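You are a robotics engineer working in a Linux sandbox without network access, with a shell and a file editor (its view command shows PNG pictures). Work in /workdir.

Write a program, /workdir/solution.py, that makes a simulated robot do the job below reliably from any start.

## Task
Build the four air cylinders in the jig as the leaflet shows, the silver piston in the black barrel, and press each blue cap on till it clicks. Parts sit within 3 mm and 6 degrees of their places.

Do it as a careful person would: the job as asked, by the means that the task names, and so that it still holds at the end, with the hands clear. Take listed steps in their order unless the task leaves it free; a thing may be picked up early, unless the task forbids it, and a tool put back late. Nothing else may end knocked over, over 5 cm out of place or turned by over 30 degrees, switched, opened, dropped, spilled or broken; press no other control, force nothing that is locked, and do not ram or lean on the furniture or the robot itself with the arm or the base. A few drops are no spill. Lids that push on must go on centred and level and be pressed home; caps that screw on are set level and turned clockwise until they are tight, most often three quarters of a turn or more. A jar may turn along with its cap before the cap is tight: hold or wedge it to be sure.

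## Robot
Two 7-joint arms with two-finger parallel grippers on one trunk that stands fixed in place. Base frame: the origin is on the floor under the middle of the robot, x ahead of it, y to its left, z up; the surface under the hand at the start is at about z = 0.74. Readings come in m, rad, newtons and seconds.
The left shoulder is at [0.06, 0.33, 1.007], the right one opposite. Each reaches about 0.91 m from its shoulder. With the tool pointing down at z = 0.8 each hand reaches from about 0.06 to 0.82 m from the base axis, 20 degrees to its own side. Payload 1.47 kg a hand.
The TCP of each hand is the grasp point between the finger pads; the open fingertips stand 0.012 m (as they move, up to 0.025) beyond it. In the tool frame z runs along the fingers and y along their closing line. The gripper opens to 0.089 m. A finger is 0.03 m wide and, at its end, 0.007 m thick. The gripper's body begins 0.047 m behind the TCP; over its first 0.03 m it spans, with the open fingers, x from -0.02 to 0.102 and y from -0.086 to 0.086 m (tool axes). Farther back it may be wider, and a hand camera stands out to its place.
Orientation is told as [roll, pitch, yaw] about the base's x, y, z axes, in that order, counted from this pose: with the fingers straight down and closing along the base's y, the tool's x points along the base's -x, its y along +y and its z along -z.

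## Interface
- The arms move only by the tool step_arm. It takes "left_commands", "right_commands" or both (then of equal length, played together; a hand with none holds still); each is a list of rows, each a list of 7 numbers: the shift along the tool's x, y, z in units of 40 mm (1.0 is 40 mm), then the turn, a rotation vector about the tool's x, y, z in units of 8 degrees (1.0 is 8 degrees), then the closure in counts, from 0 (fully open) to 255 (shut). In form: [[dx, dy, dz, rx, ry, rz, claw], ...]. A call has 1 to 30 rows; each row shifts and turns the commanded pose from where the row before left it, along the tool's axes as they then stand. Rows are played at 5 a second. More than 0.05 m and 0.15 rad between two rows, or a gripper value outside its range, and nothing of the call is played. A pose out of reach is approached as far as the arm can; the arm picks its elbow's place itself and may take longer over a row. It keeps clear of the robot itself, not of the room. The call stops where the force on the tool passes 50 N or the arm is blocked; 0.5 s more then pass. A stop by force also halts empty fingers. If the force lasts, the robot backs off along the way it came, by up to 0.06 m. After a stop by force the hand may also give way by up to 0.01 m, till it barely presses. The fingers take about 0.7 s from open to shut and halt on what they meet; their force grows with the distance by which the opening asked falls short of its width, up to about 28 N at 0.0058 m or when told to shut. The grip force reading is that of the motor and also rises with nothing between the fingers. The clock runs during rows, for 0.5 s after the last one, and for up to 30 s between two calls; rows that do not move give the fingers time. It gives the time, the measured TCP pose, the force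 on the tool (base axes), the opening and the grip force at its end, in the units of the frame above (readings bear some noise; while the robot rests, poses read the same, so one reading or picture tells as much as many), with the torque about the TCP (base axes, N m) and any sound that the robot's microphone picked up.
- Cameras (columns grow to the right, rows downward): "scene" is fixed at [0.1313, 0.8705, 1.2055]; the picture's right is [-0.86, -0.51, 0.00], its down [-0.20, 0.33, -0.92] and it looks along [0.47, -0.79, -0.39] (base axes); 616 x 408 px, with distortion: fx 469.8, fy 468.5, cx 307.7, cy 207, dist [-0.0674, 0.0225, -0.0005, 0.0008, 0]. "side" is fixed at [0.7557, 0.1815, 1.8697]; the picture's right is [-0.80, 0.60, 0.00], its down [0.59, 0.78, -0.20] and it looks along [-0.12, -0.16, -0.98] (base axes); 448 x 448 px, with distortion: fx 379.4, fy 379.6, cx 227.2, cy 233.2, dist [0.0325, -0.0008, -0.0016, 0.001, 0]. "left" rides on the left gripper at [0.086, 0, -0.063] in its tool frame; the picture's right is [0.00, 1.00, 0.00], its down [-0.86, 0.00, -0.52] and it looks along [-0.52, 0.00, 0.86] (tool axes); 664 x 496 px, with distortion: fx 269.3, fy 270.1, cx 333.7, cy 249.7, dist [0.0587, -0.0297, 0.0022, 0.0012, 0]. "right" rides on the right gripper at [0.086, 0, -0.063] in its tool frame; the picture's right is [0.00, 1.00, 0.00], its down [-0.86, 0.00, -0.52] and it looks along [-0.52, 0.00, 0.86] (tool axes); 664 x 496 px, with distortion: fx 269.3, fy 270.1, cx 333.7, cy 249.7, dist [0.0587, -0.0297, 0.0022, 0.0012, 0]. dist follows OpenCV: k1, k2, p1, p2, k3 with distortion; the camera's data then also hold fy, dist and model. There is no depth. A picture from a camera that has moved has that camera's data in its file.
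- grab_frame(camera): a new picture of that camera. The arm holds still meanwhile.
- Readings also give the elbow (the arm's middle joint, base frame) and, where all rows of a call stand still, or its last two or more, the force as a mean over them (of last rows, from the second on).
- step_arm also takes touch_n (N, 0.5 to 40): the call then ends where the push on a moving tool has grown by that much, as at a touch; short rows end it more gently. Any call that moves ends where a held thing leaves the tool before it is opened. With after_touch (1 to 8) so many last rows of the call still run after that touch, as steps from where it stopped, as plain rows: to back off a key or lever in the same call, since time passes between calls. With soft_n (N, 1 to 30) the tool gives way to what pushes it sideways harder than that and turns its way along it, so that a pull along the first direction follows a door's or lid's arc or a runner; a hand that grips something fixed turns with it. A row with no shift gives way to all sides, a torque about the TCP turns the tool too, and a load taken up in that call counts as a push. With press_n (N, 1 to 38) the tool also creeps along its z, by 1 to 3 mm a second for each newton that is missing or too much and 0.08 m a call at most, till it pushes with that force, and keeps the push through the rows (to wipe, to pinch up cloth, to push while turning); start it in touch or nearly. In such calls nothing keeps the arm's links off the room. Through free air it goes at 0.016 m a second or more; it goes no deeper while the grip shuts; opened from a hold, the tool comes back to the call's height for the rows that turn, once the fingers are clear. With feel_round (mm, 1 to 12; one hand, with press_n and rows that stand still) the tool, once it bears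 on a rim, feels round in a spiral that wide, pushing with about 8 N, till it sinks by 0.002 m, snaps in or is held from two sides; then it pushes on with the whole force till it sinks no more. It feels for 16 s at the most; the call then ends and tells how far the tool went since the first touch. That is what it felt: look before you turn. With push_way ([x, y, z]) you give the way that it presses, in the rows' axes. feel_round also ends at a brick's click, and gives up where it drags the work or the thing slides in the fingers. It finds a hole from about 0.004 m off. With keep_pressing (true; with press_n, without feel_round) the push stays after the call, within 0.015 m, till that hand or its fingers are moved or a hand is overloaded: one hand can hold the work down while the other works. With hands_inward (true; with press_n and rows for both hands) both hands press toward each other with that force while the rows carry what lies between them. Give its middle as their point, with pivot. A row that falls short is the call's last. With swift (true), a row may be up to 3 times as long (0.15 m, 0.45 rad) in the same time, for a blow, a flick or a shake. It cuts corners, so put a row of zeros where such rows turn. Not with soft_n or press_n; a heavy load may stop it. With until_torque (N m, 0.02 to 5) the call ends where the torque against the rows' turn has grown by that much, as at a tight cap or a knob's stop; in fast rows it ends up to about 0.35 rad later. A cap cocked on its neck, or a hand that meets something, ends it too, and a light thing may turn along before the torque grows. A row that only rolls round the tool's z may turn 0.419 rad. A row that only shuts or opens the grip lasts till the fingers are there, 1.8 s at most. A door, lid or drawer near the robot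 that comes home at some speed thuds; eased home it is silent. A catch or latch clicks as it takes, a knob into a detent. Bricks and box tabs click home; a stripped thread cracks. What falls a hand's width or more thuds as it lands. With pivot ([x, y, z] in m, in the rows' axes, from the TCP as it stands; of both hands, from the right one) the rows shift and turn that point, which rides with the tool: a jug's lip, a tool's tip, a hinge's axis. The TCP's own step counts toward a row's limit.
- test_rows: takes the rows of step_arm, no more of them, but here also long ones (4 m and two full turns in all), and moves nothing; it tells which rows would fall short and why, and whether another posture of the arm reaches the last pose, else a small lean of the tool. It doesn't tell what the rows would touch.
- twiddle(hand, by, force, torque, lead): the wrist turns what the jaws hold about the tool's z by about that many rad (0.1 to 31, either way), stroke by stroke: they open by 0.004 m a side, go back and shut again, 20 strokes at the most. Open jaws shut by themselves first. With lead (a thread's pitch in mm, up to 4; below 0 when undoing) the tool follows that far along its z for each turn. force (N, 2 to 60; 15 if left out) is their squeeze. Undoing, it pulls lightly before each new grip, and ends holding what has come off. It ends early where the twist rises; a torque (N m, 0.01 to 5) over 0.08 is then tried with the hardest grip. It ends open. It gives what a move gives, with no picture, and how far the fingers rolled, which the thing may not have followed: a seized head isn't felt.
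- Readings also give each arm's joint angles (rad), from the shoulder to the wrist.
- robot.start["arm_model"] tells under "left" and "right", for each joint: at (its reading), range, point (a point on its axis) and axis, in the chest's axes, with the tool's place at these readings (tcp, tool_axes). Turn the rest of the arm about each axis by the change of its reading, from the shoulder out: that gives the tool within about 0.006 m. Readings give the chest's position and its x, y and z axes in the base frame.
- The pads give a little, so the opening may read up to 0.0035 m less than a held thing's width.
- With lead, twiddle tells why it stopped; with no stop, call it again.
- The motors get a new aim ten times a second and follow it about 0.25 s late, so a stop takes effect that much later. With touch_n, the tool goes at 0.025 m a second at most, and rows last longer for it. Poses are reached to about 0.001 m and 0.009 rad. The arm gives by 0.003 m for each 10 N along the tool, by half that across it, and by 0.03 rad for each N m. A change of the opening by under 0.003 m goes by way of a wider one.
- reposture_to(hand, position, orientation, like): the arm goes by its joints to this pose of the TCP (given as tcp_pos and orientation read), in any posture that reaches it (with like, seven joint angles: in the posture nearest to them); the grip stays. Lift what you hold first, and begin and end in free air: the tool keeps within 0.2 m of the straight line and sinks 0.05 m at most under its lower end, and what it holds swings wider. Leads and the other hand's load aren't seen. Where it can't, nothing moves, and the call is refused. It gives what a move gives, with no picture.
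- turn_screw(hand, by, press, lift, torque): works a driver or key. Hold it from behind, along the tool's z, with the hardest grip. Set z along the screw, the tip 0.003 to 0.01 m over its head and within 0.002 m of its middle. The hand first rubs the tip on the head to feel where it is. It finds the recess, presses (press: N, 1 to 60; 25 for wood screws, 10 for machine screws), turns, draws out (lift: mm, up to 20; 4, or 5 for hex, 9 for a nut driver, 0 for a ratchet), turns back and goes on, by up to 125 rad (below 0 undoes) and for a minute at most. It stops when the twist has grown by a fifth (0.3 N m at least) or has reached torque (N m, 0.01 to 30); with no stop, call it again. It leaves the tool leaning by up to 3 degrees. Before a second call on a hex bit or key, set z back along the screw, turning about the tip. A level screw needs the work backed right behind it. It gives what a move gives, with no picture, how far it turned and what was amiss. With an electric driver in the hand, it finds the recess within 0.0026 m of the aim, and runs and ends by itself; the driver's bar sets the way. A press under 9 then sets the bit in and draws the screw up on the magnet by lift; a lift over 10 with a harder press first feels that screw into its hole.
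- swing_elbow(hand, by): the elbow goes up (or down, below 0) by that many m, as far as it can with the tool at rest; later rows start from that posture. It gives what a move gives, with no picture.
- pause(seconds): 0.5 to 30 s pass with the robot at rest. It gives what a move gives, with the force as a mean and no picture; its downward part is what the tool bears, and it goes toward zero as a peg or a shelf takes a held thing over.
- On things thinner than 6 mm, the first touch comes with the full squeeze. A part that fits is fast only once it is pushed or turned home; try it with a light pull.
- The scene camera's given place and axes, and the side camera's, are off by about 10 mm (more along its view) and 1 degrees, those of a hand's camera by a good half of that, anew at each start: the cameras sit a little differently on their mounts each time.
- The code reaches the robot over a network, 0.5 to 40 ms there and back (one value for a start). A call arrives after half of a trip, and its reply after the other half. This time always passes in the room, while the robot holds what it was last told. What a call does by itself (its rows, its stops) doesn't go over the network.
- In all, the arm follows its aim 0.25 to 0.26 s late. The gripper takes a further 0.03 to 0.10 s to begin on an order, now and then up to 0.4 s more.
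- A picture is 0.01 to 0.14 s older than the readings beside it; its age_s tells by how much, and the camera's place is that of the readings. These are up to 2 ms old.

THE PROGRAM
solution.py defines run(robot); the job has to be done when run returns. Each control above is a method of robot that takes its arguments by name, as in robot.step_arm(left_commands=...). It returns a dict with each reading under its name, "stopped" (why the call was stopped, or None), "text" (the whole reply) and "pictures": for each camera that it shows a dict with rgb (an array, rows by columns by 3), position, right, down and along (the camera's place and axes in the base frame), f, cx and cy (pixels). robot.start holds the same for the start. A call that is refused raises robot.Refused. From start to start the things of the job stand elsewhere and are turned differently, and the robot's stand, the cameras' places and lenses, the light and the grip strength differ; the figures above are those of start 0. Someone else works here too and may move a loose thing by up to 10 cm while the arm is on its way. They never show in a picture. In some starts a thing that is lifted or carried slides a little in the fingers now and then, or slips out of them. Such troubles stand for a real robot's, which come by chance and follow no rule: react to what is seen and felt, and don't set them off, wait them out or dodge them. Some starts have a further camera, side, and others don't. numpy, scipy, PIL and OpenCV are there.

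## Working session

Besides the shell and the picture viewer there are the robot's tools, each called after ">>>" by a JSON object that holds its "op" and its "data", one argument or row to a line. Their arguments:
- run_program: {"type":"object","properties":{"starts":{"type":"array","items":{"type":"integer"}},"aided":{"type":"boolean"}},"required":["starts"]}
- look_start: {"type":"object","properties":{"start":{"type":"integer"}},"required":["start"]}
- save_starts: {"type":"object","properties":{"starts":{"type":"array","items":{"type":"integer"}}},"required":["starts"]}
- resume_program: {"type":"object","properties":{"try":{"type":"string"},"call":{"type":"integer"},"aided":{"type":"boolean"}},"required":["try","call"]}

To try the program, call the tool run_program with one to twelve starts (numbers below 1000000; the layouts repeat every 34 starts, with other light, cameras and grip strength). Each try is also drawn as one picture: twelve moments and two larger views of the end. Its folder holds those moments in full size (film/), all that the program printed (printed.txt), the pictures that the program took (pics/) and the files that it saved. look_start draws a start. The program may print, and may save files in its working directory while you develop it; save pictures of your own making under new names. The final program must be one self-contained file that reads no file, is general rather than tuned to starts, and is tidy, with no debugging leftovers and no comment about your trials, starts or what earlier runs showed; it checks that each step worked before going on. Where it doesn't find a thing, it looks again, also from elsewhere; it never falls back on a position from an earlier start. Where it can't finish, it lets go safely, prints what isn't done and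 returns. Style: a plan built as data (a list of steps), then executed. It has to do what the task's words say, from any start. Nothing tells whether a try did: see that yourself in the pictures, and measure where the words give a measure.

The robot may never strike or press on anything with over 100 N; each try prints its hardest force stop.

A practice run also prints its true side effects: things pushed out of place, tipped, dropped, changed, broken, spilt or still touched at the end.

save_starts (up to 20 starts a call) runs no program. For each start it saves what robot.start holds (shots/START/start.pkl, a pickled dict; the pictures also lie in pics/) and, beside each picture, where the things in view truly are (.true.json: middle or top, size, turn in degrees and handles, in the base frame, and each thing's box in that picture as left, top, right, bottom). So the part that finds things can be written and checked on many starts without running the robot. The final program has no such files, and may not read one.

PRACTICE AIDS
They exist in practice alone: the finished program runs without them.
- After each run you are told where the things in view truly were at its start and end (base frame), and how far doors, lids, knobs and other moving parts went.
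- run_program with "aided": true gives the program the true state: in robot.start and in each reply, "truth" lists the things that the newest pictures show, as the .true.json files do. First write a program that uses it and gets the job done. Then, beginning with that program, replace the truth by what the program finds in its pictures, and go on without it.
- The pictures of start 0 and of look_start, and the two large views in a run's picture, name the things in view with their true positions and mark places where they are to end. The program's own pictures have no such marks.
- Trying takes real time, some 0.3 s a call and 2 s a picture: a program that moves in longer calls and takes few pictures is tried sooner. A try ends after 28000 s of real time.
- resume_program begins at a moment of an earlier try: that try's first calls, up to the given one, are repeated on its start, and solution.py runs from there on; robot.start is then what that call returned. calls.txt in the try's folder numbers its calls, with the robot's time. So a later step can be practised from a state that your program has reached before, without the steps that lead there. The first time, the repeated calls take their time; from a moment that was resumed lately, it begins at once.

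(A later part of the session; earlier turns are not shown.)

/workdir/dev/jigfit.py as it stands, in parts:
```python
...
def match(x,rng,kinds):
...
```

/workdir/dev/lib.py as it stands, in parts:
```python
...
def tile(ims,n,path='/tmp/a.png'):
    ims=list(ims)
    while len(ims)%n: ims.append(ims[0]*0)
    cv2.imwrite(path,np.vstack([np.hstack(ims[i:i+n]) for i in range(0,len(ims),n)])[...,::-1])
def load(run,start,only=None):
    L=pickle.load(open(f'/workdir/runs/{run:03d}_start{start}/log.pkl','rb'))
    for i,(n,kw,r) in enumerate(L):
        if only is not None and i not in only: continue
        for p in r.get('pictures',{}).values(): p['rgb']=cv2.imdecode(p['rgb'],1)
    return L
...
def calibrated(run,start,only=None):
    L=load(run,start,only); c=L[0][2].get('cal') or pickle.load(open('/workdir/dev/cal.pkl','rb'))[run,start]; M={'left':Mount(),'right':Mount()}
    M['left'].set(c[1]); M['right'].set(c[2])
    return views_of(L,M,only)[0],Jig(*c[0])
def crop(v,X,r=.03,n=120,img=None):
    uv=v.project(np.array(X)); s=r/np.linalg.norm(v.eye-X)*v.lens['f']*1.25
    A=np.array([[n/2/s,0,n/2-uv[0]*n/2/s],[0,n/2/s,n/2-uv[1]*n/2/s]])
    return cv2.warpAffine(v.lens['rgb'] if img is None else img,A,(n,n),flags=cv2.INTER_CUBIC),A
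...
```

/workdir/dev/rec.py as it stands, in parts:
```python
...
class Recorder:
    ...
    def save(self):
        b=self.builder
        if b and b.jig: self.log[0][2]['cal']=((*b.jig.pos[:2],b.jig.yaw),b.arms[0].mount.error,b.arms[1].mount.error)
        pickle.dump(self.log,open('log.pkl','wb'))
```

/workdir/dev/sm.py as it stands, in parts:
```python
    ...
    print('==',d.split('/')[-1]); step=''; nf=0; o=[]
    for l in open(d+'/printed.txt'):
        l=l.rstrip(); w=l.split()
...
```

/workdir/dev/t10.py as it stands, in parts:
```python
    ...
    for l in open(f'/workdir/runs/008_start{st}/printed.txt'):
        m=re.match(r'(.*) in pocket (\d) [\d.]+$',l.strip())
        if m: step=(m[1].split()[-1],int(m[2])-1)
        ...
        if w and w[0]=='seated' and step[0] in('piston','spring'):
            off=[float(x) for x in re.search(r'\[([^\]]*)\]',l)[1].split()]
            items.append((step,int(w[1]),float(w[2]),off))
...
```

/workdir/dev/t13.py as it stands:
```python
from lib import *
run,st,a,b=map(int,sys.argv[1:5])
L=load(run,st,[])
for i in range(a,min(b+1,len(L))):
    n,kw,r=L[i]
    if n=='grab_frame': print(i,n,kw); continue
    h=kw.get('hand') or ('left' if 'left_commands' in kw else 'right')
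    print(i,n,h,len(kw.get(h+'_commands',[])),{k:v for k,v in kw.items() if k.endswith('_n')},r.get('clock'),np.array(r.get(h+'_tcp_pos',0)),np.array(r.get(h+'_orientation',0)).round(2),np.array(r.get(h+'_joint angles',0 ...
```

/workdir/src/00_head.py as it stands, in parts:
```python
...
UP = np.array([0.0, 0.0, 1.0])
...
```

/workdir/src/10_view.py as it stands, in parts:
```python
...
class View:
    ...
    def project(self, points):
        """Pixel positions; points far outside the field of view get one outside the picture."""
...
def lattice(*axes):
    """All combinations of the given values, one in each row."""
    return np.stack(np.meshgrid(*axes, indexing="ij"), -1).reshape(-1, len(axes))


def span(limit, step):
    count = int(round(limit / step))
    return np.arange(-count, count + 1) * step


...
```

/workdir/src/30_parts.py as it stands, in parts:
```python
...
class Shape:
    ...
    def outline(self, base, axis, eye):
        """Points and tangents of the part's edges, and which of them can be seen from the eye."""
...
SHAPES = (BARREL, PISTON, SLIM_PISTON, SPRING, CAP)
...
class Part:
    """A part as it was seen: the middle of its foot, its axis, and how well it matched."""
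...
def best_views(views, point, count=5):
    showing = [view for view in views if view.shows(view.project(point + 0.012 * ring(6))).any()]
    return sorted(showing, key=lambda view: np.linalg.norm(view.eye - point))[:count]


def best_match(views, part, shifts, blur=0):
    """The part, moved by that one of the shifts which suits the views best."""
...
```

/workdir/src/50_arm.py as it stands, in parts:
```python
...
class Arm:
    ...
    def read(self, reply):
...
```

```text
start 14: the program ran to its end; ended at 570 s after 370 calls; force stops 0; side effects: none; picture: runs/009_start14/film.png
truly, at the start (base frame, m): cylinder barrel middle [0.723, 0.379, 0.761], turned -129.0 degrees; piston rod middle [0.683, 0.122, 0.764], turned -56.0 degrees; return spring middle [0.632, 0.047, 0.75], turned -22.0 degrees; cylinder barrel middle [0.77, -0.174, 0.757], turned -59.0 degrees; piston rod middle [0.432, 0.515, 0.764], turned 158.0 degrees; return spring middle [0.482, -0.005, 0.75], turned 99.0 degrees; cylinder barrel middle [0.455, 0.208, 0.757], turned -163.0 degrees; piston rod middle [0.714, -0.426, 0.764], turned -77.0 degrees; return spring middle [0.671, 0.317, 0.754], turned 171.0 degrees; cylinder barrel middle [0.7, 0.036, 0.757], turned -159.0 degrees; piston rod middle [0.68, 0.186, 0.764], turned -47.0 degrees; return spring middle [0.714, -0.038, 0.75], turned 31.0 degrees; end cap middle [0.607, 0.425, 0.75], turned -99.0 degrees; end cap middle [0.476, -0.46, 0.746], turned 177.0 degrees; end cap middle [0.475, 0.088, 0.746], turned 75.0 degrees; end cap middle [0.46, -0.363, 0.746], turned 123.0 degrees
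truly, at the end (base frame, m): cylinder barrel middle [0.569, 0.149, 0.769], turned 142.0 degrees; piston rod middle [0.569, 0.15, 0.781], turned -72.0 degrees; return spring middle [0.57, 0.015, 0.773], turned -118.0 degrees; cylinder barrel middle [0.569, 0.083, 0.769], turned -99.0 degrees; piston rod middle [0.569, -0.05, 0.781], turned 98.0 degrees; return spring middle [0.57, 0.083, 0.773], turned 169.0 degrees; cylinder barrel middle [0.569, 0.017, 0.769], turned -179.0 degrees; piston rod middle [0.569, 0.016, 0.781], turned -32.0 degrees; return spring middle [0.57, 0.15, 0.773], turned 138.0 degrees; cylinder barrel middle [0.569, -0.05, 0.769], turned -171.0 degrees; piston rod middle [0.569, 0.083, 0.781], turned -58.0 degrees; return spring middle [0.569, -0.05, 0.773], turned 51.0 degrees; end cap middle [0.569, 0.083, 0.79], turned -99.0 degrees; end cap middle [0.569, 0.017, 0.79], turned -136.0 degrees; end cap middle [0.569, 0.149, 0.79], turned 0.0 degrees; end cap middle [0.569, -0.05, 0.79], turned -163.0 degrees
73.1
 hover 315 left blue cap blue [0.54 1.31 1.75] 1.1 [0.3 0.3 0. ] tilt 0.0 cost 0.5
  gripped [-0.5 -0.4 -0.2] 0.0396 [0.2 0.4 0.2]
  in hand 322 0 0.0396
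  down 324 True [-0.2  0.   1.1] [-1.5  1.9  0.7] 
  seated 328 0.89 blue [ 1.3  0.7 31. ]
  press 332 8 [0.3 0.  1.1] [-1.   1.3  0. ] snap
blue cap in pocket 3 510.6
 hover 340 right blue cap blue [0.63 1.56 2.12] 1.12 [0. 0. 0.] tilt 0.0 cost 0.4
  gripped [ 0.3  0.3 -0. ] 0.0391 [-0.5  0.1 -0.2]
  in hand 347 0 0.039
  down 349 True [-0.5  0.3 -0. ] [-0.1  0.   0.9] snap
  seated 353 0.93 blue [ 0.6 -0.3 31. ]
blue cap in pocket 4 541.1
 hover 356 right blue cap blue [0.39 0.94 1.24] 1.06 [0.7 0.3 0. ] tilt 0.0 cost 0.8
  gripped [-0.4 -0.6  0.2] 0.0389 [ 0.  -0.4  0. ]
  in hand 363 0 0.0389
  down 365 True [-0.3  0.6  0. ] [ 0.3 -0.5  0.1] snap
  seated 369 0.98 blue [ 1.  -0.7 31. ]
All four cylinders are built.
                                                                                                                                                                                                                                                                                                                                                                                                                                                                                                                                                                                                                                                                                                                                                                                                                                                                                                                                                                                                                                                                                                                                                                                                                                                                                                                                                                                                                                                                                                                                                                                                                                                                  370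 569.8

start 15: the program ran to its end; ended at 598 s after 369 calls; force stops 0; side effects: none; picture: runs/009_start15/film.png
truly, at the start (base frame, m): cylinder barrel middle [0.4, 0.113, 0.757], turned 160.0 degrees; piston rod middle [0.773, -0.326, 0.764], turned 133.0 degrees; return spring middle [0.445, 0.016, 0.75], turned -156.0 degrees; cylinder barrel middle [0.557, -0.251, 0.761], turned -27.0 degrees; piston rod middle [0.74, 0.082, 0.764], turned -173.0 degrees; return spring middle [0.715, -0.41, 0.754], turned 138.0 degrees; cylinder barrel middle [0.616, 0.453, 0.757], turned -2.0 degrees; piston rod middle [0.675, -0.255, 0.768], turned 2.0 degrees; return spring middle [0.684, 0.284, 0.754], turned 14.0 degrees; cylinder barrel middle [0.626, -0.272, 0.761], turned -12.0 degrees; piston rod middle [0.67, -0.02, 0.764], turned -81.0 degrees; return spring middle [0.669, 0.034, 0.75], turned -6.0 degrees; end cap middle [0.84, 0.311, 0.746], turned 147.0 degrees; end cap middle [0.688, -0.114, 0.746], turned 29.0 degrees; end cap middle [0.629, 0.275, 0.75], turned 172.0 degrees; end cap middle [0.428, -0.4, 0.746], turned 174.0 degrees
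truly, at the end (base frame, m): cylinder barrel middle [0.569, 0.099, 0.769], turned 160.0 degrees; piston rod middle [0.569, -0.099, 0.781], turned -108.0 degrees; return spring middle [0.568, 0.036, 0.773], turned -163.0 degrees; cylinder barrel middle [0.568, 0.034, 0.769], turned 2.0 degrees; piston rod middle [0.568, 0.034, 0.781], turned -99.0 degrees; return spring middle [0.57, -0.099, 0.773], turned 131.0 degrees; cylinder barrel middle [0.569, -0.033, 0.769], turned -2.0 degrees; piston rod middle [0.569, -0.033, 0.781], turned 33.0 degrees; return spring middle [0.567, -0.032, 0.773], turned -47.0 degrees; cylinder barrel middle [0.569, -0.099, 0.769], turned 18.0 degrees; piston rod middle [0.569, 0.099, 0.781], turned -82.0 degrees; end cap middle [0.569, -0.099, 0.79], turned 57.0 degrees; end cap middle [0.568, 0.034, 0.79], turned 44.0 degrees; end cap middle [0.569, 0.099, 0.79], turned 142.0 degrees; end cap middle [0.569, -0.033, 0.79], turned -140.0 degrees; kitting tray middle [0.618, 0.31, 0.746], turned -90.0 degrees
-0.5]
  in hand 314 0 0.0388
  down 316 True [ 0.2 -0.2  0.1] [-0.6 -1.8 -0.2] snap
  seated 320 0.95 blue [ 0.3  0.7 31. ]
blue cap in pocket 3 510.6
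 hover 323 right blue cap blue [0.58 1.47 2.02] 1.13 [0.4 0.  0. ] tilt 0.0 cost 0.4
  gripped [-0.1 -0.2  0.5] 0.0392 [-0.1 -0.2 -0.2]
  in hand 330 0 0.0392
  down 332 True [-0.3  0.1  0. ] [-0.7 -0.3 -0.6] snap
  seated 336 0.92 blue [ 0.7  0.  31. ]
blue cap in pocket 4 536.3
 hover 342 left blue cap blue [0.53 1.17 1.57] 0.98 [-0.3  0.3  0. ] tilt 0.375 cost 2.5
  gripped [ 0.1  0.2 -0.3] 0.04 [-0.5 -0.2 -0.1]
  set down 350 [ 0.6 -0.3 -0.1]
 hover 355 left blue cap blue [0.49 1.18 1.62] 1.07 [ 0.  -0.3  0. ] tilt 0.0 cost 0.4
  gripped [-0.1  0.3 -0.1] 0.0401 [-0.7 -0.1 -0.4]
  in hand 362 0 0.0401
  down 364 True [-0.7 -0.4  0.1] [-0.9 -0.5 -0.5] snap
  seated 368 0.94 blue [ 0.3  0.3 31. ]
All four cylinders are built.
                                                                                                                                                                                                                                                                                                                                                                                                                                                                                                                                                                                                                                                                                                                                                                                                                                                                                                                                                                                                                                                                                                                                                                                                                                                                                                                                                                                                                                                                                                                                                                                                                                                                  369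 597.7

start 17: the program ran to its end; ended at 738 s after 438 calls; force stops 0; side effects: none; picture: runs/009_start17/film.png
truly, at the start (base frame, m): cylinder barrel middle [0.707, -0.023, 0.757], turned 62.0 degrees; piston rod middle [0.801, -0.154, 0.764], turned -117.0 degrees; return spring middle [0.811, 0.239, 0.75], turned -163.0 degrees; cylinder barrel middle [0.738, -0.183, 0.757], turned -129.0 degrees; piston rod middle [0.652, 0.35, 0.764], turned -71.0 degrees; return spring middle [0.687, -0.472, 0.754], turned 27.0 degrees; cylinder barrel middle [0.692, 0.134, 0.761], turned 49.0 degrees; piston rod middle [0.499, -0.397, 0.764], turned 128.0 degrees; return spring middle [0.735, 0.052, 0.75], turned 167.0 degrees; cylinder barrel middle [0.404, -0.365, 0.757], turned -36.0 degrees; piston rod middle [0.887, 0.233, 0.764], turned -75.0 degrees; return spring middle [0.544, -0.233, 0.75], turned 16.0 degrees; end cap middle [0.41, -0.094, 0.746], turned -111.0 degrees; end cap middle [0.488, -0.095, 0.746], turned -12.0 degrees; end cap middle [0.795, 0.319, 0.746], turned 46.0 degrees; end cap middle [0.626, -0.371, 0.75], turned 103.0 degrees
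truly, at the end (base frame, m): cylinder barrel middle [0.618, -0.198, 0.769], turned 122.0 degrees; piston rod middle [0.619, -0.067, 0.781], turned -27.0 degrees; return spring middle [0.618, -0.197, 0.773], turned 128.0 degrees; cylinder barrel middle [0.619, -0.067, 0.769], turned -113.0 degrees; piston rod middle [0.619, -0.001, 0.781], turned -100.0 degrees; return spring middle [0.621, -0.067, 0.773], turned 72.0 degrees; cylinder barrel middle [0.619, -0.133, 0.769], turned 35.0 degrees; piston rod middle [0.618, -0.132, 0.781], turned 173.0 degrees; return spring middle [0.619, -0.132, 0.773], turned 128.0 degrees; cylinder barrel middle [0.619, -0.002, 0.769], turned 11.0 degrees; piston rod middle [0.618, -0.198, 0.781], turned -149.0 degrees; return spring middle [0.62, 0.0, 0.773], turned 103.0 degrees; end cap middle [0.619, -0.067, 0.79], turned -111.0 degrees; end cap middle [0.619, -0.002, 0.79], turned 4.0 degrees; end cap middle [0.618, -0.198, 0.79], turned -75.0 degrees; end cap middle [0.619, -0.133, 0.79], turned 134.0 degrees
8 True [0.8 0.3 1.8] [-0.5  0.1  0.5] 
  seated 382 0.94 blue [ 0.7 -1.  31. ]
  press 386 8 [0.5 0.1 1. ] [ 0.   0.5 -0.4] snap
blue cap in pocket 3 649.8
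 hover 391 right blue cap blue [0.54 1.25 1.66] 1.1 [ 0.  -0.3  0. ] tilt 0.0 cost 0.4
  gripped [ 0.8  0.  -0.3] 0.039 [ 0.1 -0.2  0. ]
  in hand 398 0 0.039
  down 400 True [-0.3 -0.5 -0.3] [-1.1 -1.   1. ] snap
  seated 404 0.95 blue [ 0.  0. 31.]
blue cap in pocket 4 674.5
 hover 410 left blue cap blue [0.63 1.41 1.89] 1.04 [0.  0.6 0. ] tilt 0.25 cost 1.6
  gripped [ 0.5  0.2 -0.2] 0.0387 [-0.4 -0.5  0. ]
  set down 418 [-0.2  0.1 -0.3]
 hover 424 right blue cap blue [0.82 1.53 1.93] 1.1 [-0.4 -0.6  0. ] tilt 0.0 cost 0.4
  gripped [ 0.6 -0.6  0.7] 0.0384 [ 0.2 -0.6  0. ]
  in hand 431 0 0.0384
  down 433 True [ 0.3 -0.6  0.3] [-0.4  0.3 -0.2] snap
  seated 437 0.93 blue [ 0.   0.3 31. ]
All four cylinders are built.
                                                                                                                                                                                                                                                                                                                                                                                                                                                                                                                                                                                                                                                                                                                                                                                                                                                                                                                                                                                                                                                                                                                                                                                                                                                                                                                                                                                                                                                                                                                                                                                                                                                                  438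 738.3

start 18: the program ran to its end; ended at 570 s after 356 calls; force stops 0; side effects: none; picture: runs/009_start18/film.png
truly, at the start (base frame, m): cylinder barrel middle [0.438, -0.003, 0.757], turned 142.0 degrees; piston rod middle [0.681, -0.05, 0.764], turned -8.0 degrees; return spring middle [0.47, 0.181, 0.75], turned 76.0 degrees; cylinder barrel middle [0.417, -0.148, 0.757], turned -56.0 degrees; piston rod middle [0.559, 0.327, 0.768], turned -108.0 degrees; return spring middle [0.393, -0.343, 0.75], turned -144.0 degrees; cylinder barrel middle [0.617, 0.335, 0.761], turned 17.0 degrees; piston rod middle [0.595, -0.337, 0.768], turned 14.0 degrees; return spring middle [0.515, 0.253, 0.754], turned -3.0 degrees; cylinder barrel middle [0.312, -0.213, 0.757], turned -57.0 degrees; piston rod middle [0.352, 0.293, 0.764], turned -140.0 degrees; return spring middle [0.557, -0.504, 0.75], turned 11.0 degrees; end cap middle [0.472, 0.077, 0.746], turned 22.0 degrees; end cap middle [0.549, -0.398, 0.75], turned 167.0 degrees; end cap middle [0.646, 0.115, 0.746], turned 135.0 degrees; end cap middle [0.869, -0.237, 0.746], turned -160.0 degrees
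truly, at the end (base frame, m): cylinder barrel middle [0.569, 0.049, 0.769], turned 157.0 degrees; piston rod middle [0.569, 0.05, 0.781], turned 6.0 degrees; return spring middle [0.568, 0.049, 0.773], turned 79.0 degrees; cylinder barrel middle [0.569, -0.017, 0.769], turned -43.0 degrees; piston rod middle [0.569, -0.017, 0.781], turned -139.0 degrees; return spring middle [0.568, -0.018, 0.773], turned -119.0 degrees; cylinder barrel middle [0.568, -0.083, 0.769], turned -29.0 degrees; piston rod middle [0.569, -0.084, 0.781], turned 43.0 degrees; return spring middle [0.567, -0.15, 0.773], turned -132.0 degrees; cylinder barrel middle [0.568, -0.149, 0.769], turned -42.0 degrees; piston rod middle [0.568, -0.149, 0.781], turned -170.0 degrees; return spring middle [0.569, -0.084, 0.773], turned 20.0 degrees; end cap middle [0.569, -0.017, 0.79], turned -39.0 degrees; end cap middle [0.568, -0.083, 0.79], turned -135.0 degrees; end cap middle [0.569, 0.049, 0.79], turned 135.0 degrees; end cap middle [0.568, -0.149, 0.79], turned -72.0 degrees
 0.7  0.4 -0.4]
  in hand 301 0 0.0394
  down 303 True [-0.5 -0.5 -0. ] [-0.4  1.4 -0.8] snap
  seated 307 0.95 blue [ 0.3 -0.3 31. ]
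blue cap in pocket 3 484.8
 hover 310 right blue cap blue [0.35 0.88 1.31] 1.07 [0.  0.3 0. ] tilt 0.0 cost 0.4
  gripped [-0.6 -1.2 -0.7] 0.0393 [-0.3 -0.4  0.3]
  in hand 317 0 0.0393
  down 319 True [ 0.4  1.  -0.2] [0.  0.1 0.4] snap
  seated 323 0.94 blue [ 0.3 -0.7 31. ]
blue cap in pocket 4 509.5
 hover 326 right blue cap blue [0.58 1.29 1.88] 1.03 [-0.7  0.3  0. ] tilt 0.75 cost 3.7
  gripped [-0.9 -0.4 -1.3] 0.0391 [ 0.1  0.3 -0.6]
  set down 334 [-0.3 -0.4 -0.7]
 hover 342 left blue cap blue [0.44 1.16 1.67] 1.08 [0.3 0.  0. ] tilt 0.0 cost 0.4
  gripped [-0.2  0.2  0.8] 0.0391 [0.8 0.1 0.1]
  in hand 349 0 0.0391
  down 351 True [ 1.  -1.   0.6] [ 1.5  0.7 -0.6] snap
  seated 355 0.93 blue [ 0.  0. 31.]
All four cylinders are built.
                                                                                                                                                                                                                                                                                                                                                                                                                                                                                                                                                                                                                                                                                                                                                                                                                                                                                                                                                                                                                                                                                                                                                                                                                                                                                                                                                                                                                                                                                                                                                                                                                                                                  356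 569.7

start 19: the program ran to its end; ended at 604 s after 376 calls; force stops 0; side effects: none; picture: runs/009_start19/film.png
truly, at the start (base frame, m): cylinder barrel middle [0.798, 0.234, 0.757], turned 120.0 degrees; piston rod middle [0.43, -0.412, 0.764], turned 29.0 degrees; return spring middle [0.695, 0.42, 0.75], turned 37.0 degrees; cylinder barrel middle [0.445, -0.156, 0.757], turned -91.0 degrees; piston rod middle [0.613, 0.355, 0.768], turned 106.0 degrees; return spring middle [0.719, -0.139, 0.75], turned -85.0 degrees; cylinder barrel middle [0.734, 0.026, 0.757], turned -97.0 degrees; piston rod middle [0.626, -0.283, 0.768], turned -5.0 degrees; return spring middle [0.562, 0.135, 0.75], turned 121.0 degrees; cylinder barrel middle [0.658, -0.145, 0.757], turned -58.0 degrees; piston rod middle [0.614, 0.296, 0.768], turned 126.0 degrees; return spring middle [0.633, -0.387, 0.754], turned 2.0 degrees; end cap middle [0.694, 0.266, 0.75], turned 100.0 degrees; end cap middle [0.685, -0.551, 0.746], turned 53.0 degrees; end cap middle [0.682, 0.112, 0.746], turned -48.0 degrees; end cap middle [0.701, -0.343, 0.75], turned 44.0 degrees
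truly, at the end (base frame, m): cylinder barrel middle [0.569, -0.149, 0.769], turned 49.0 degrees; piston rod middle [0.569, -0.149, 0.781], turned 76.0 degrees; return spring middle [0.569, -0.083, 0.773], turned -21.0 degrees; cylinder barrel middle [0.568, -0.016, 0.769], turned -79.0 degrees; piston rod middle [0.568, -0.016, 0.781], turned 73.0 degrees; return spring middle [0.568, 0.049, 0.773], turned -66.0 degrees; cylinder barrel middle [0.569, -0.083, 0.769], turned -126.0 degrees; piston rod middle [0.569, -0.083, 0.781], turned 25.0 degrees; cylinder barrel middle [0.569, 0.049, 0.769], turned -56.0 degrees; piston rod middle [0.569, 0.049, 0.781], turned 97.0 degrees; return spring middle [0.569, -0.014, 0.773], turned 61.0 degrees; end cap middle [0.568, -0.016, 0.79], turned 25.0 degrees; end cap middle [0.569, -0.149, 0.79], turned 99.0 degrees; end cap middle [0.569, 0.049, 0.79], turned -47.0 degrees; end cap middle [0.569, -0.083, 0.79], turned 61.0 degrees; kitting tray middle [0.618, -0.36, 0.746], turned -90.0 degrees
322 right blue cap blue [0.47 1.1  1.57] 1.02 [-0.3 -0.3  0. ] tilt 0.0 cost 0.6
  gripped [ 0.1 -0.3 -0.9] 0.0 [ 0.   0.8 -0.3]
blue cap in pocket 3: the fingers missed the blue cap
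  at 326 [ 0.7011 -0.3426  0.774 ] 0.0555 
  looked around 341 [ 0.701 -0.343  0.75 ]
found blue cap [ 0.6395 -0.3111  0.744 ] 1.05 [0.54 1.26 1.75]
 hover 346 right blue cap blue [0.43 1.15 1.66] 1.1 [0.  0.3 0. ] tilt 0.0 cost 0.4
  gripped [-0.4  0.1 -0.1] 0.04 [ 0.2 -0.5  0.8]
  in hand 353 0 0.04
  down 355 True [-0.3 -0.1  0.3] [-0.5 -0.1 -0.1] snap
  seated 359 0.94 blue [ 0.7 -0.7 31. ]
blue cap in pocket 4 575.0
 hover 362 right blue cap blue [0.51 1.36 1.97] 1.1 [-0.3 -0.3  0. ] tilt 0.0 cost 0.4
  gripped [0.5 0.1 1. ] 0.0397 [0.  0.7 0.4]
  in hand 369 0 0.0397
  down 371 True [ 0.1 -0.6  0.5] [-1.7 -0.9 -0.4] snap
  seated 375 0.96 blue [ 0.7 -0.3 31. ]
All four cylinders are built.
                                                                                                                                                                                                                                                                                                                                                                                                                                                                                                                                                                                                                                                                                                                                                                                                                                                                                                                                                                                                                                                                                                                                                                                                                                                                                                                                                                                                                                                                                                                                                                                                                                                                  376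 603.8

start 2: the program ran to its end; ended at 594 s after 366 calls; force stops 0; side effects: none; picture: runs/009_start2/film.png
truly, at the start (base frame, m): cylinder barrel middle [0.396, 0.181, 0.757], turned -69.0 degrees; piston rod middle [0.668, -0.238, 0.764], turned -139.0 degrees; return spring middle [0.645, -0.125, 0.75], turned 83.0 degrees; cylinder barrel middle [0.664, -0.58, 0.757], turned -87.0 degrees; piston rod middle [0.557, 0.25, 0.768], turned -99.0 degrees; return spring middle [0.458, -0.451, 0.75], turned 33.0 degrees; cylinder barrel middle [0.711, -0.005, 0.757], turned 96.0 degrees; piston rod middle [0.744, -0.211, 0.764], turned 66.0 degrees; return spring middle [0.85, 0.248, 0.75], turned -34.0 degrees; cylinder barrel middle [0.631, -0.413, 0.761], turned 141.0 degrees; piston rod middle [0.604, 0.144, 0.768], turned -55.0 degrees; return spring middle [0.764, -0.461, 0.75], turned -91.0 degrees; end cap middle [0.432, 0.069, 0.746], turned 13.0 degrees; end cap middle [0.414, -0.224, 0.746], turned 149.0 degrees; end cap middle [0.634, 0.393, 0.746], turned -13.0 degrees; end cap middle [0.546, -0.368, 0.75], turned 1.0 degrees
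truly, at the end (base frame, m): cylinder barrel middle [0.569, -0.001, 0.769], turned -84.0 degrees; piston rod middle [0.569, -0.066, 0.781], turned -110.0 degrees; return spring middle [0.569, 0.0, 0.773], turned 142.0 degrees; cylinder barrel middle [0.569, -0.067, 0.769], turned 2.0 degrees; piston rod middle [0.569, -0.199, 0.781], turned -158.0 degrees; return spring middle [0.569, -0.065, 0.773], turned 83.0 degrees; cylinder barrel middle [0.569, -0.133, 0.769], turned 155.0 degrees; piston rod middle [0.569, -0.133, 0.781], turned 81.0 degrees; return spring middle [0.569, -0.133, 0.773], turned -89.0 degrees; cylinder barrel middle [0.569, -0.199, 0.769], turned -174.0 degrees; piston rod middle [0.569, 0.0, 0.781], turned -70.0 degrees; return spring middle [0.764, -0.461, 0.75], turned -91.0 degrees; end cap middle [0.569, -0.001, 0.79], turned -2.0 degrees; end cap middle [0.569, -0.067, 0.79], turned 164.0 degrees; end cap middle [0.634, 0.393, 0.746], turned -13.0 degrees; end cap middle [0.569, -0.133, 0.79], turned 91.0 degrees

 hover 320 right blue cap blue [0.8  1.39 1.82] 1.09 [ 0.  -0.3  0. ] tilt 0.0 cost 0.4
  gripped [-0.3 -0.2  0.2] 0.0401 [ 0.3  0.6 -1. ]
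  in hand 327 0 0.0401
  down 329 True [-0.6  0.7  0.3] [-1.9 -0.7 -0.7] snap
  seated 333 0.98 blue [ 0.3  0.  31. ]
blue cap in pocket 2 541.8
 hover 336 right blue cap blue [0.68 1.56 2.09] 1.1 [0. 0. 0.] tilt 0.0 cost 0.4
  gripped [1.6 0.3 0.6] 0.039 [-0.3 -0.1  0.4]
  in hand 343 0 0.039
  down 345 True [-0.7  0.4  0.3] [-1.4 -0.9 -0.2] snap
  seated 349 0.93 blue [ 0.3  0.  31. ]
blue cap in pocket 3 565.6
 hover 352 right blue cap blue [0.37 0.89 1.2 ] 1.0 [-0.3 -0.7  0. ] tilt 0.0 cost 0.5
  gripped [-0.2 -0.2 -0.6] 0.0399 [-0.6 -0.2 -0.3]
  in hand 359 0 0.0399
  down 361 True [0.5 0.1 0.5] [-0.1  0.3  0.7] snap
  seated 365 0.94 blue [ 0.7  0.  31. ]
blue cap in pocket 4 591.5
Not done: spring in pocket 4; blue cap in pocket 4
                                                                                                                                                                                                                                                                                                                                                                                                                                                                                                                                                                                                                                                                                                                                                                                                                                                                                                                                                                                                                                                                                                                                                                                                                                                                                                                                                                                                                                                                                                                                                                                                                                                                  366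 594.5

start 21: the program ran to its end; ended at 598 s after 367 calls; force stops 0; side effects: none; picture: runs/009_start21/film.png
truly, at the start (base frame, m): cylinder barrel middle [0.7, 0.176, 0.757], turned -66.0 degrees; piston rod middle [0.762, -0.115, 0.764], turned 130.0 degrees; return spring middle [0.369, 0.46, 0.75], turned -114.0 degrees; cylinder barrel middle [0.768, -0.289, 0.757], turned 69.0 degrees; piston rod middle [0.382, 0.384, 0.764], turned 38.0 degrees; return spring middle [0.719, 0.12, 0.75], turned 127.0 degrees; cylinder barrel middle [0.465, 0.201, 0.757], turned -12.0 degrees; piston rod middle [0.397, -0.025, 0.764], turned 6.0 degrees; return spring middle [0.431, 0.45, 0.75], turned -51.0 degrees; cylinder barrel middle [0.836, -0.106, 0.757], turned -29.0 degrees; piston rod middle [0.73, 0.251, 0.764], turned 99.0 degrees; return spring middle [0.646, -0.215, 0.754], turned 107.0 degrees; end cap middle [0.585, 0.313, 0.749], turned 5.0 degrees; end cap middle [0.684, 0.049, 0.746], turned 8.0 degrees; end cap middle [0.843, 0.456, 0.746], turned 67.0 degrees; end cap middle [0.527, -0.191, 0.75], turned -148.0 degrees
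truly, at the end (base frame, m): cylinder barrel middle [0.568, 0.248, 0.769], turned -81.0 degrees; piston rod middle [0.569, 0.052, 0.781], turned 175.0 degrees; return spring middle [0.569, 0.052, 0.773], turned -169.0 degrees; cylinder barrel middle [0.567, 0.184, 0.769], turned 144.0 degrees; piston rod middle [0.567, 0.184, 0.781], turned -7.0 degrees; return spring middle [0.566, 0.183, 0.773], turned 114.0 degrees; cylinder barrel middle [0.568, 0.116, 0.769], turned -28.0 degrees; piston rod middle [0.568, 0.116, 0.781], turned 19.0 degrees; return spring middle [0.569, 0.248, 0.773], turned -84.0 degrees; cylinder barrel middle [0.569, 0.052, 0.769], turned 15.0 degrees; piston rod middle [0.568, 0.248, 0.781], turned 70.0 degrees; return spring middle [0.568, 0.116, 0.773], turned 129.0 degrees; end cap middle [0.585, 0.313, 0.749], turned 5.0 degrees; end cap middle [0.568, 0.248, 0.79], turned -8.0 degrees; end cap middle [0.568, 0.116, 0.79], turned 8.0 degrees; end cap middle [0.567, 0.184, 0.79], turned -44.0 degrees
.66 0.88] 1.07 [ 0.  -0.6  0. ] tilt 0.0 cost 0.6
  gripped [0.3 0.2 0.1] 0.0387 [ 0.   0.  -0.3]
  set down 318 [-0.3 -0.8 -0.5]
 hover 324 left blue cap blue [0.44 1.13 1.48] 1.05 [-0.3  0.   0. ] tilt 0.0 cost 0.4
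  gripped [-0.4 -0.1  0.6] 0.0389 [0.8 0.2 0.1]
  in hand 331 0 0.0389
  down 333 True [ 0.4 -0.1  0.1] [-1.1 -0.2 -0.8] snap
  seated 337 0.9 blue [-1.   0.4 31. ]
blue cap in pocket 3 542.7
 hover 340 left blue cap blue [0.55 1.22 1.54] 1.13 [-0.6  0.7  0. ] tilt 0.75 cost 3.4
  gripped [-0.4  0.5 -0.1] 0.0394 [-0.5 -0.1 -0.1]
  set down 348 [-0.3 -0.1 -0.4]
 hover 353 left blue cap blue [0.45 1.14 1.49] 1.03 [0.3 0.3 0. ] tilt 0.0 cost 0.4
  gripped [-0.4 -1.1 -0. ] 0.0394 [0.8 0.1 0.1]
  in hand 360 0 0.0394
  down 362 True [-0.3  0.3  0.4] [-0.8  1.5  0. ] snap
  seated 366 0.87 blue [-0.3 -0.7 31. ]
blue cap in pocket 4 594.7
Not done: blue cap in pocket 4
                                                                                                                                                                                                                                                                                                                                                                                                                                                                                                                                                                                                                                                                                                                                                                                                                                                                                                                                                                                                                                                                                                                                                                                                                                                                                                                                                                                                                                                                                                                                                                                                                                                                  367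 597.7
```

```bash
cd /workdir/dev; python3 sm.py 9 | grep -v '^   cap4 $'; cat > tail.py <<'EOF'
_run=run
def run(robot):
    import contextlib
    np.set_printoptions(suppress=True,linewidth=200)
    robot=Recorder(robot); err=''
    with open('debug.txt','w') as f, contextlib.redirect_stdout(f):
        try: _run(robot)
        except Exception: print(traceback.format_exc())
        finally: robot.save()
    print(open('debug.txt').read().strip().split('\n')[-1][:200])
EOF
sed -i "s#open(d+'/printed.txt')#open((glob.glob(d+'/debug.txt')+[d+'/printed.txt'])[0])#" sm.py; grep -c "leant" ../runs/009*/calls.txt | grep -v ':0'
```

```text
== 009_start10
   cap4 All four cylinders are built.|340 543.1
== 009_start11
   pis2 LA 173|lean black piston 0.92 0.92 [-0.02 0. 1. ]
   cap4 down 375 1.9|press 383 8 [ 0.1 -0.1 1.1] [ 0.2 0.2 -0.5] snap|All four cylinders are built.|386 620.6
== 009_start13
   cap4 ! stopped in row 27 (right hand): the held thing left the tool; the commanded pose is now the measured one|at 323 [ 0.4009 -0.0488 0.8497] 0.0|LA 338|found blue cap [ 0.4701 -0.1646 0.74 ] 1.08|All four cylinders are built.|358 577.5
== 009_start14
   spr4 ! the fingers missed the black spring|at 258 [ 0.7149 -0.037 0.7694] 0.0319|LA 273|found black spring [ 0.6655 -0.0581 0.74 ] 1.12
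   cap2 down 324 1.1|press 332 8 [0.3 0. 1.1] [-1. 1.3 0. ] snap
   cap4 All four cylinders are built.|370 569.8
== 009_start15
   pis2 seated 164 0.73
   cap4 All four cylinders are built.|369 597.7
== 009_start17
   pis4 hover 217 black>black 0.72 [ 0. -0.3 0. ] t0.625 c3.6
   cap2 down 378 1.8|press 386 8 [0.5 0.1 1. ] [ 0. 0.5 -0.4] snap
   cap4 All four cylinders are built.|438 738.3
== 009_start18
   bar2 hover 68 silver>silver 0.75 [ 0.3 -0.3 0. ] t0.0 c0.4
   spr4 LA 241|lean black spring 1.1 1.13 [0.07 0.02 1. ]
   cap4 All four cylinders are built.|356 569.7
== 009_start19
   cap3 ! the fingers missed the blue cap|at 326 [ 0.7011 -0.3426 0.774 ] 0.0555|LA 341|found blue cap [ 0.6395 -0.3111 0.744 ] 1.05
   cap4 All four cylinders are built.|376 603.8
== 009_start2
   bar1 down 61 6.1
   bar2 down 98 5.9|down 117 5.4
   cap4 Not done: spring in pocket 4; blue cap in pocket 4|366 594.5
== 009_start21
    survey 15
   bar2 hover 83 silver>silver 0.74 [-0.3 0.3 0. ] t0.0 c0.4|seated 96 0.75
   cap4 Not done: blue cap in pocket 4|367 597.7
== 009_start8
   cap4 All four cylinders are built.|379 614.2
== 009_start9
   pis4 hover 170 black>silver -0.0 [5. 6.6 0. ] t0.0 c0.9|! the black piston is not where it was seen|at 170 [0.7591 0.3751 0.8404] 0.0885|LA 182|found black piston [0.813 0.333 0.74 ] 1.07
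   cap4 All four cylinders are built.|385 615.8
```

```bash
cd /workdir/dev; head -56 ../runs/009_start2/printed.txt | cut -c1-130; grep -A3 "^spring in" ../runs/009_start2/printed.txt | grep -E "hover|^spr" | cut -c1-130; python3 t13.py 9 2 56 62
```

```text
calibrated right 0.96 0.39
calibrated left 0.93 0.39
jig [ 0.568  -0.0999  0.74  ] 0.92
tray 0.55 [ 0.632 -0.402  0.74 ] 0.09
tray 0.52 [0.618 0.21  0.74 ] 0.02
found red barrel [0.3955 0.1814 0.74  ] 1.15 [0.69 0.21 0.21]
found red barrel [ 0.6305 -0.4123  0.744 ] 1.12 [0.65 0.13 0.16]
found black barrel [ 0.7108 -0.0049  0.74  ] 1.1 [0.21 0.23 0.22]
found blue cap [ 0.4138 -0.2241  0.74  ] 1.06 [0.63 1.55 1.92]
found blue cap [0.4318 0.0695 0.74  ] 1.05 [0.71 1.54 2.02]
found black piston [ 0.6675 -0.2374  0.74  ] 1.03 [0.26 0.31 0.29]
found black piston [0.5567 0.2498 0.744 ] 1.03 [0.2  0.21 0.2 ]
found blue cap [ 0.5462 -0.3672  0.744 ] 1.03 [0.59 1.41 1.88]
found blue cap [0.6335 0.3929 0.74  ] 1.02 [0.63 1.54 2.01]
found black piston [0.6041 0.1442 0.744 ] 1.0 [0.19 0.21 0.2 ]
found silver piston [ 0.7437 -0.2112  0.74  ] 0.95 [0.65 0.91 0.79]
found silver barrel [ 0.6635 -0.5793  0.74  ] 0.86 [0.74 0.93 0.86]
found silver spring [ 0.458  -0.4501  0.74  ] 1.15 [0.79 0.84 0.78]
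found silver spring [ 0.6445 -0.1252  0.74  ] 1.0 [0.79 0.82 0.76]
found silver spring [0.8497 0.2484 0.74  ] 0.74 [1.25 1.31 1.22]
found silver spring [ 0.7605 -0.4604  0.74  ] 0.72 [1.09 1.16 1.09]
red barrel in pocket 1 69.8
 hover 52 left red barrel red [0.68 0.07 0.08] 1.11 [0.  0.3 0. ] tilt 0.0 cost 0.4
  gripped [-0.3 -0.3 -1. ] 0.0395 [-0.3 -0.8  0.9]
  in hand 59 0 0.0395
  down 61 True [ 0.4 -0.2  6.1] [-1.2  0.8 -1.3] 
  set down 65 [ 1.  -0.2  0.1]
 hover 70 left red barrel red [0.49 0.17 0.15] 1.09 [-0.3  0.   0. ] tilt 0.0 cost 0.4
  gripped [-0.9 -0.2 -1.5] 0.0396 [-0.3  0.4  0.2]
  in hand 77 0 0.0396
  down 79 True [0.6 0.2 0.4] [ 0.  -0.3  0.9] 
  seated 83 0.98 red [0.7 0.3 0. ]
silver barrel in pocket 2 132.2
 hover 87 right silver barrel silver [0.47 0.49 0.47] 0.95 [-0.3 -1.9  0. ] tilt 0.0 cost 0.4
  gripped [-0.1 -0.7 -0.4] 0.0396 [-0.5  0.2 -0.5]
  in hand 96 0 0.0396
  down 98 True [ 0.4 -0.3  5.9] [-0.3 -0.1  0.2] 
  set down 102 [-0.1  0.8 -0.2]
 hover 108 left silver barrel silver [0.56 0.63 0.56] 0.9 [0. 1. 0.] tilt 0.0 cost 0.4
  gripped [-0.   0.3 -1.3] 0.0399 [ 0.   0.1 -0.1]
  in hand 115 0 0.0399
  down 117 True [0.7 0.1 5.4] [ 0.1 -0.1 -0.7] 
  seated 121 0.78 silver [1. 0. 0.]
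black barrel in pocket 3 195.4
 hover 127 right black barrel black [0.12 0.13 0.12] 0.88 [0.6 0.  0. ] tilt 0.25 cost 1.4
  gripped [ 1.6 -0.5  0.1] 0.0394 [-0.1 -0.1  0.6]
  set down 135 [0.2 0.3 0.2]
 hover 141 left black barrel black [0.21 0.27 0.24] 1.03 [ 0.  -0.3  0. ] tilt 0.0 cost 0.4
  gripped [-0.1 -1.2 -0.3] 0.04 [ 0.2 -0.3 -0.3]
  in hand 148 0 0.04
  down 150 True [ 0.4 -0.4  0.1] [0.3 0.1 0.6] 
  seated 154 0.87 black [ 0.6 -0.7  0. ]
red barrel in pocket 4 253.7
 hover 158 right red barrel red [0.42 0.05 0.07] 1.12 [ 0. -1.  0.] tilt 0.0 cost 0.4
  gripped [-0.3  0.4 -0.8] 0.0397 [-0.1 -0.4 -0.2]
  in hand 165 0 0.0397
spring in pocket 1 409.5
 hover 255 right silver spring black [0.32 0.34 0.31] 1.02 [0.3 0.  0. ] tilt 0.0 cost 0.6
spring in pocket 2 433.4
 hover 271 right silver spring black [0.33 0.4  0.35] 1.11 [-0.3 -1.3  0. ] tilt 0.0 cost 0.4
spring in pocket 3 457.8
 hover 290 left silver spring silver [0.74 0.87 0.76] 1.49 [0.7 0.  0. ] tilt 0.875 cost 3.9
spring in pocket 4 513.4
 hover 320 right blue cap blue [0.8  1.39 1.82] 1.09 [ 0.  -0.3  0. ] tilt 0.0 cost 0.4
56 grab_frame {'camera': 'left'}
57 step_arm left 17 {} 94.1 [ 0.5678 -0.0015  0.8569] [-0.    0.    1.57] [ 0.37  0.58  0.26  1.58 -0.17  1.   -0.89] [-0.5, -0.2, -0.1] 0.0395   
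58 reposture_to left 0 {} 94.8 [ 0.5686 -0.0003  0.8567] [0.   0.   1.57] [ 0.36  0.58  0.26  1.58 -0.17  1.   -0.89] [-0.7, 0.5, 0.2] 0.0395   
59 grab_frame {'camera': 'left'}
60 step_arm left 4 {} 96.2 [ 0.5678 -0.0005  0.8131] [0.   0.   1.56] [ 0.37  0.64  0.26  1.62 -0.19  0.91 -0.88] [-0.9, 0.0, -0.3] 0.0395   
61 step_arm left 11 {'touch_n': 7} 98.6 [ 0.5685 -0.0009  0.7982] [0.   0.   1.56] [ 0.37  0.67  0.25  1.62 -0.2   0.88 -0.88] [-1.2, 0.8, -1.3] 0.0395 stopped in row 9 (left hand): the force   
62 step_arm left 13 {} 102.4 [ 0.3696 -0.0193  0.8558] [0.   0.01 1.31] [ 0.41  0.16  0.44  2.22 -0.09  0.78 -0.93] [0.0, -0.8, 0.2] 0.0395   
```

```bash
cd /workdir/dev; python3 -c "
import pickle
L=pickle.load(open('/workdir/runs/009_start2/log.pkl','rb'))
for i in (61,79,98,117,150): print(L[i][2]['stopped'], L[i][2]['left_orientation'], L[i][2]['right_orientation'])"; cat > t16.py <<'EOF'
from lib import *
import re
# residuals of barrel descents
for d in sorted(glob.glob('/workdir/runs/00[89]_start*')):
    o=[]; step=''
    for l in open(d+'/printed.txt'):
        if re.match(r'(.*) in pocket (\d) [\d.]+$',l.strip()): step=l
        if 'barrel' in step and l.split()[:1]==['down']: o.append(re.search(r'\[([^\]]*)\]',l)[0].replace('  ',' '))
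    print(d[-11:],*o)
EOF
python3 t16.py; cat > t17.py <<'EOF'
from lib import *
ns=[59,77,96,115,148,165]
V,jig=calibrated(9,2,ns); L=load(9,2,[]); ims=[]
for v in V:
    b,a,k=L[v.n][2]['held']; p=Part(SHAPES[k],b,a)
    f=best_match([v],p,lattice(span(.003,.0002),span(.002,.0002),[0])@v.tool_axes.T)
    print(v.n,((f.base-b)@v.tool_axes*1000).round(1),round(f.score,2))
    im,A=crop(v,p.middle-.01*UP,.04,400)
    P,_,s=p.shape.outline(b,a,v.eye); Q,_,t=jig.outline(v.eye)
    for q in v.project(np.vstack([P[s],Q[t]])): cv2.circle(im,tuple(np.round(A@[*q,1]).astype(int).tolist()),1,(0,255,0),-1)
    ims.append(im)
tile(ims,3)
EOF
python3 t17.py
```

```text
stopped in row 9 (left hand): the force on the tool changed by as much as was asked; the commanded pose now lies on the row's line, as far along as the tool got [0.0, 0.0, 1.565] [0.0, -0.002, -1.569]
stopped in row 11 (left hand): the force on the tool changed by as much as was asked; the commanded pose now lies on the row's line, as far along as the tool got [0.002, 0.0, 1.573] [0.0, -0.002, -1.569]
stopped in row 9 (right hand): the force on the tool changed by as much as was asked; the commanded pose now lies on the row's line, as far along as the tool got [0.002, 0.0, 1.574] [0.002, -0.002, -1.569]
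stopped in row 9 (left hand): the force on the tool changed by as much as was asked; the commanded pose now lies on the row's line, as far along as the tool got [-0.003, -0.001, 1.573] [0.002, -0.001, -1.572]
stopped in row 11 (left hand): the force on the tool changed by as much as was asked; the commanded pose now lies on the row's line, as far along as the tool got [-0.002, -0.002, 1.571] [0.0, 0.002, -1.571]
/008_start2 [ 0.5 -0.4 -0.2] [-0.2 -0.1 -0.1] [ 0.1 -0.2 0.1] [ 0.5 0. -0.3]
008_start21 [0.4 0.1 0.3] [ 1.  0. -0.1] [ 0.3 -0.4 -0.1] [0.5 0.3 0. ]
008_start26 [ 0.3 -0.1 0. ] [ 0.5 -0.  0.1] [ 1.1 0.4 -0.1] [-0. -0.7 0. ]
008_start27 [ 0.4 -0.2 0.2] [0.3 0.4 0.1] [ 0.8 -0.8 0.1] [1. 0.9 0. ]
/008_start3 [ 0.6 -0.2 0.1] [0.7 0.3 0. ] [-0.2 -0.3 0.2] [0.7 0.3 0.5]
008_start31 [ 0.6 -0.4 -0.1] [ 0.2 0.2 -0.1] [ 0.6 -0.8 0.1] [0.9 0.4 0.1]
/008_start4 [ 0.5 -0.3 0.1] [ 0.4 0.3 -0.1] [ 1.1 -0.  0.1] [ 0.3 -0.8 -0. ]
/008_start5 [ 0.5 0.8 -0. ] [ 0.5 -0.6 0.1] [0.5 0. 0.1] [ 0.4 -0.5 -0.1]
/008_start6 [ 0.6 -0.4 -0.3] [ 0.3 -0.  0. ] [ 0.5 -0.5 0.1] [ 0.5 0.2 -0. ]
/008_start7 [ 0.6 0. -0.1] [ 0.5 -0.2 0.2] [-0.1 0.  0. ] [ 0.7 -0.4 0. ]
009_start10 [0.2 0.5 0.1] [ 0.8 0. -0. ] [ 0.6 -0.  0.2] [ 0.8 -0.3 0.3]
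009_start11 [ 0.8 0. -0. ] [-0.4 0.5 0.2] [-0.4 0.3 0.2] [0.3 0.6 0.1]
009_start13 [ 0.3 0.1 -0.1] [ 0.6 0.2 -0.1] [ 0.2 -0.1 0.2] [ 0.5 -0.2 0.4]
009_start14 [ 0.1 0.4 -0.1] [ 0.5 -0.1 -0.2] [-0.2 -0. -0.1] [ 0.5 -0.7 0. ]
009_start15 [ 0.4 -0.5 0.4] [ 0.6 0.7 -0.1] [ 0.4 -0.1 0.1] [0.5 0.3 0.1]
009_start17 [ 1. -0.1 0.3] [0.4 0.4 0. ] [ 0.9 0.2 -0. ] [0.6 0.9 0.2]
009_start18 [0.5 0.5 0.2] [ 0.3 -1.  0.2] [ 0.1 -0.3 -0.1] [0.5 0.5 0.2]
009_start19 [ 0.4 0.3 -0.1] [ 1. -0. -0.3] [ 0.8 -0.7 -0.2] [ 0.5 -0.1 -0.1]
/009_start2 [ 0.4 -0.2 6.1] [0.6 0.2 0.4] [ 0.4 -0.3 5.9] [0.7 0.1 5.4] [ 0.4 -0.4 0.1] [0.8 0.5 0.1]
009_start21 [0.8 0.1 0.1] [-0.5 0.5 0. ] [ 0.2 -0.1 0.1] [0.6 0.2 0.2]
/009_start8 [ 0.1 -0.4 0.2] [0.7 0.4 0. ] [ 0.6 0.1 -0.1] [ 0.6 0.3 -0.2]
/009_start9 [ 0.2 -0.2 -0.1] [ 0.5 0.3 -0.2] [ 0.6 -0. -0.1] [ 0.7 -0. -0. ]
59 [ 0.4 -0.   0. ] 1.03
77 [0. 0. 0.] 0.98
96 [0.2 0.  0. ] 0.95
115 [ 0.2 -0.2 -0. ] 0.85
148 [-0.2 -0.2  0. ] 0.93
165 [-0.4 -0.6  0. ] 0.91
```

View /tmp/a.png

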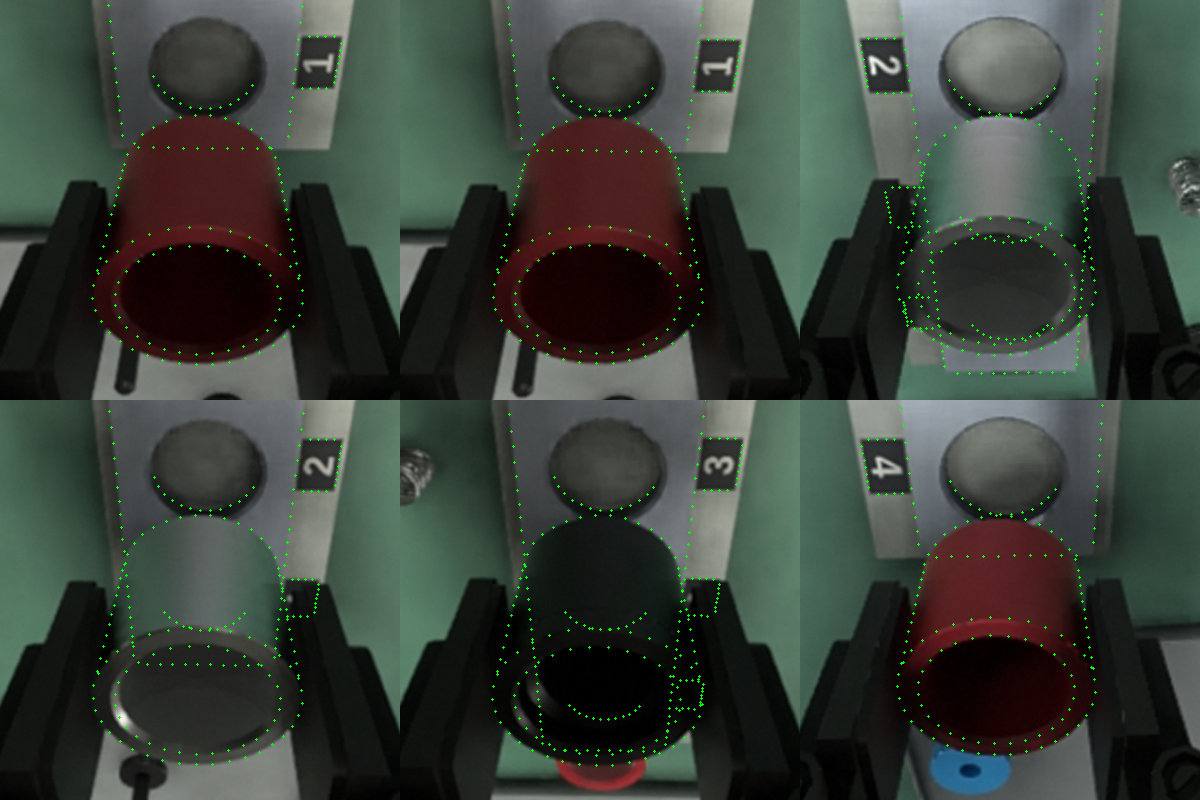

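```bash
cd /workdir/dev; cat > t18.py <<'EOF'
from lib import *
L=load(7,1,[]); ns=[i for i,l in enumerate(L) if l[0]=='grab_frame' and 250<i<300]
V,jig=calibrated(7,1,ns); p=np.array([.664,-.126,.748])
W=best_views(V,p,8); print([(v.n,round(np.linalg.norm(v.eye-p),2)) for v in W])
ims=[crop(v,p,.02,190)[0] for v in W]
L=load(9,18,[]); ns=[i for i,l in enumerate(L) if l[0]=='grab_frame' and 225<i<246]
V,jig=calibrated(9,18,ns); p=np.array([.515,.253,.753]);print([(v.n,round(np.linalg.norm(v.eye-p),2)) for v in V])
ims+=[crop(v,p,.02,190)[0] for v in V]
tile(ims,8)
EOF
python3 t18.py
```

```text
[(287, np.float64(0.1)), (262, np.float64(0.15)), (283, np.float64(0.17)), (252, np.float64(0.19)), (258, np.float64(0.2)), (268, np.float64(0.22)), (293, np.float64(0.23)), (290, np.float64(0.24))]
[(230, np.float64(0.33)), (233, np.float64(0.21)), (237, np.float64(0.2)), (241, np.float64(0.21)), (244, np.float64(0.19))]
```

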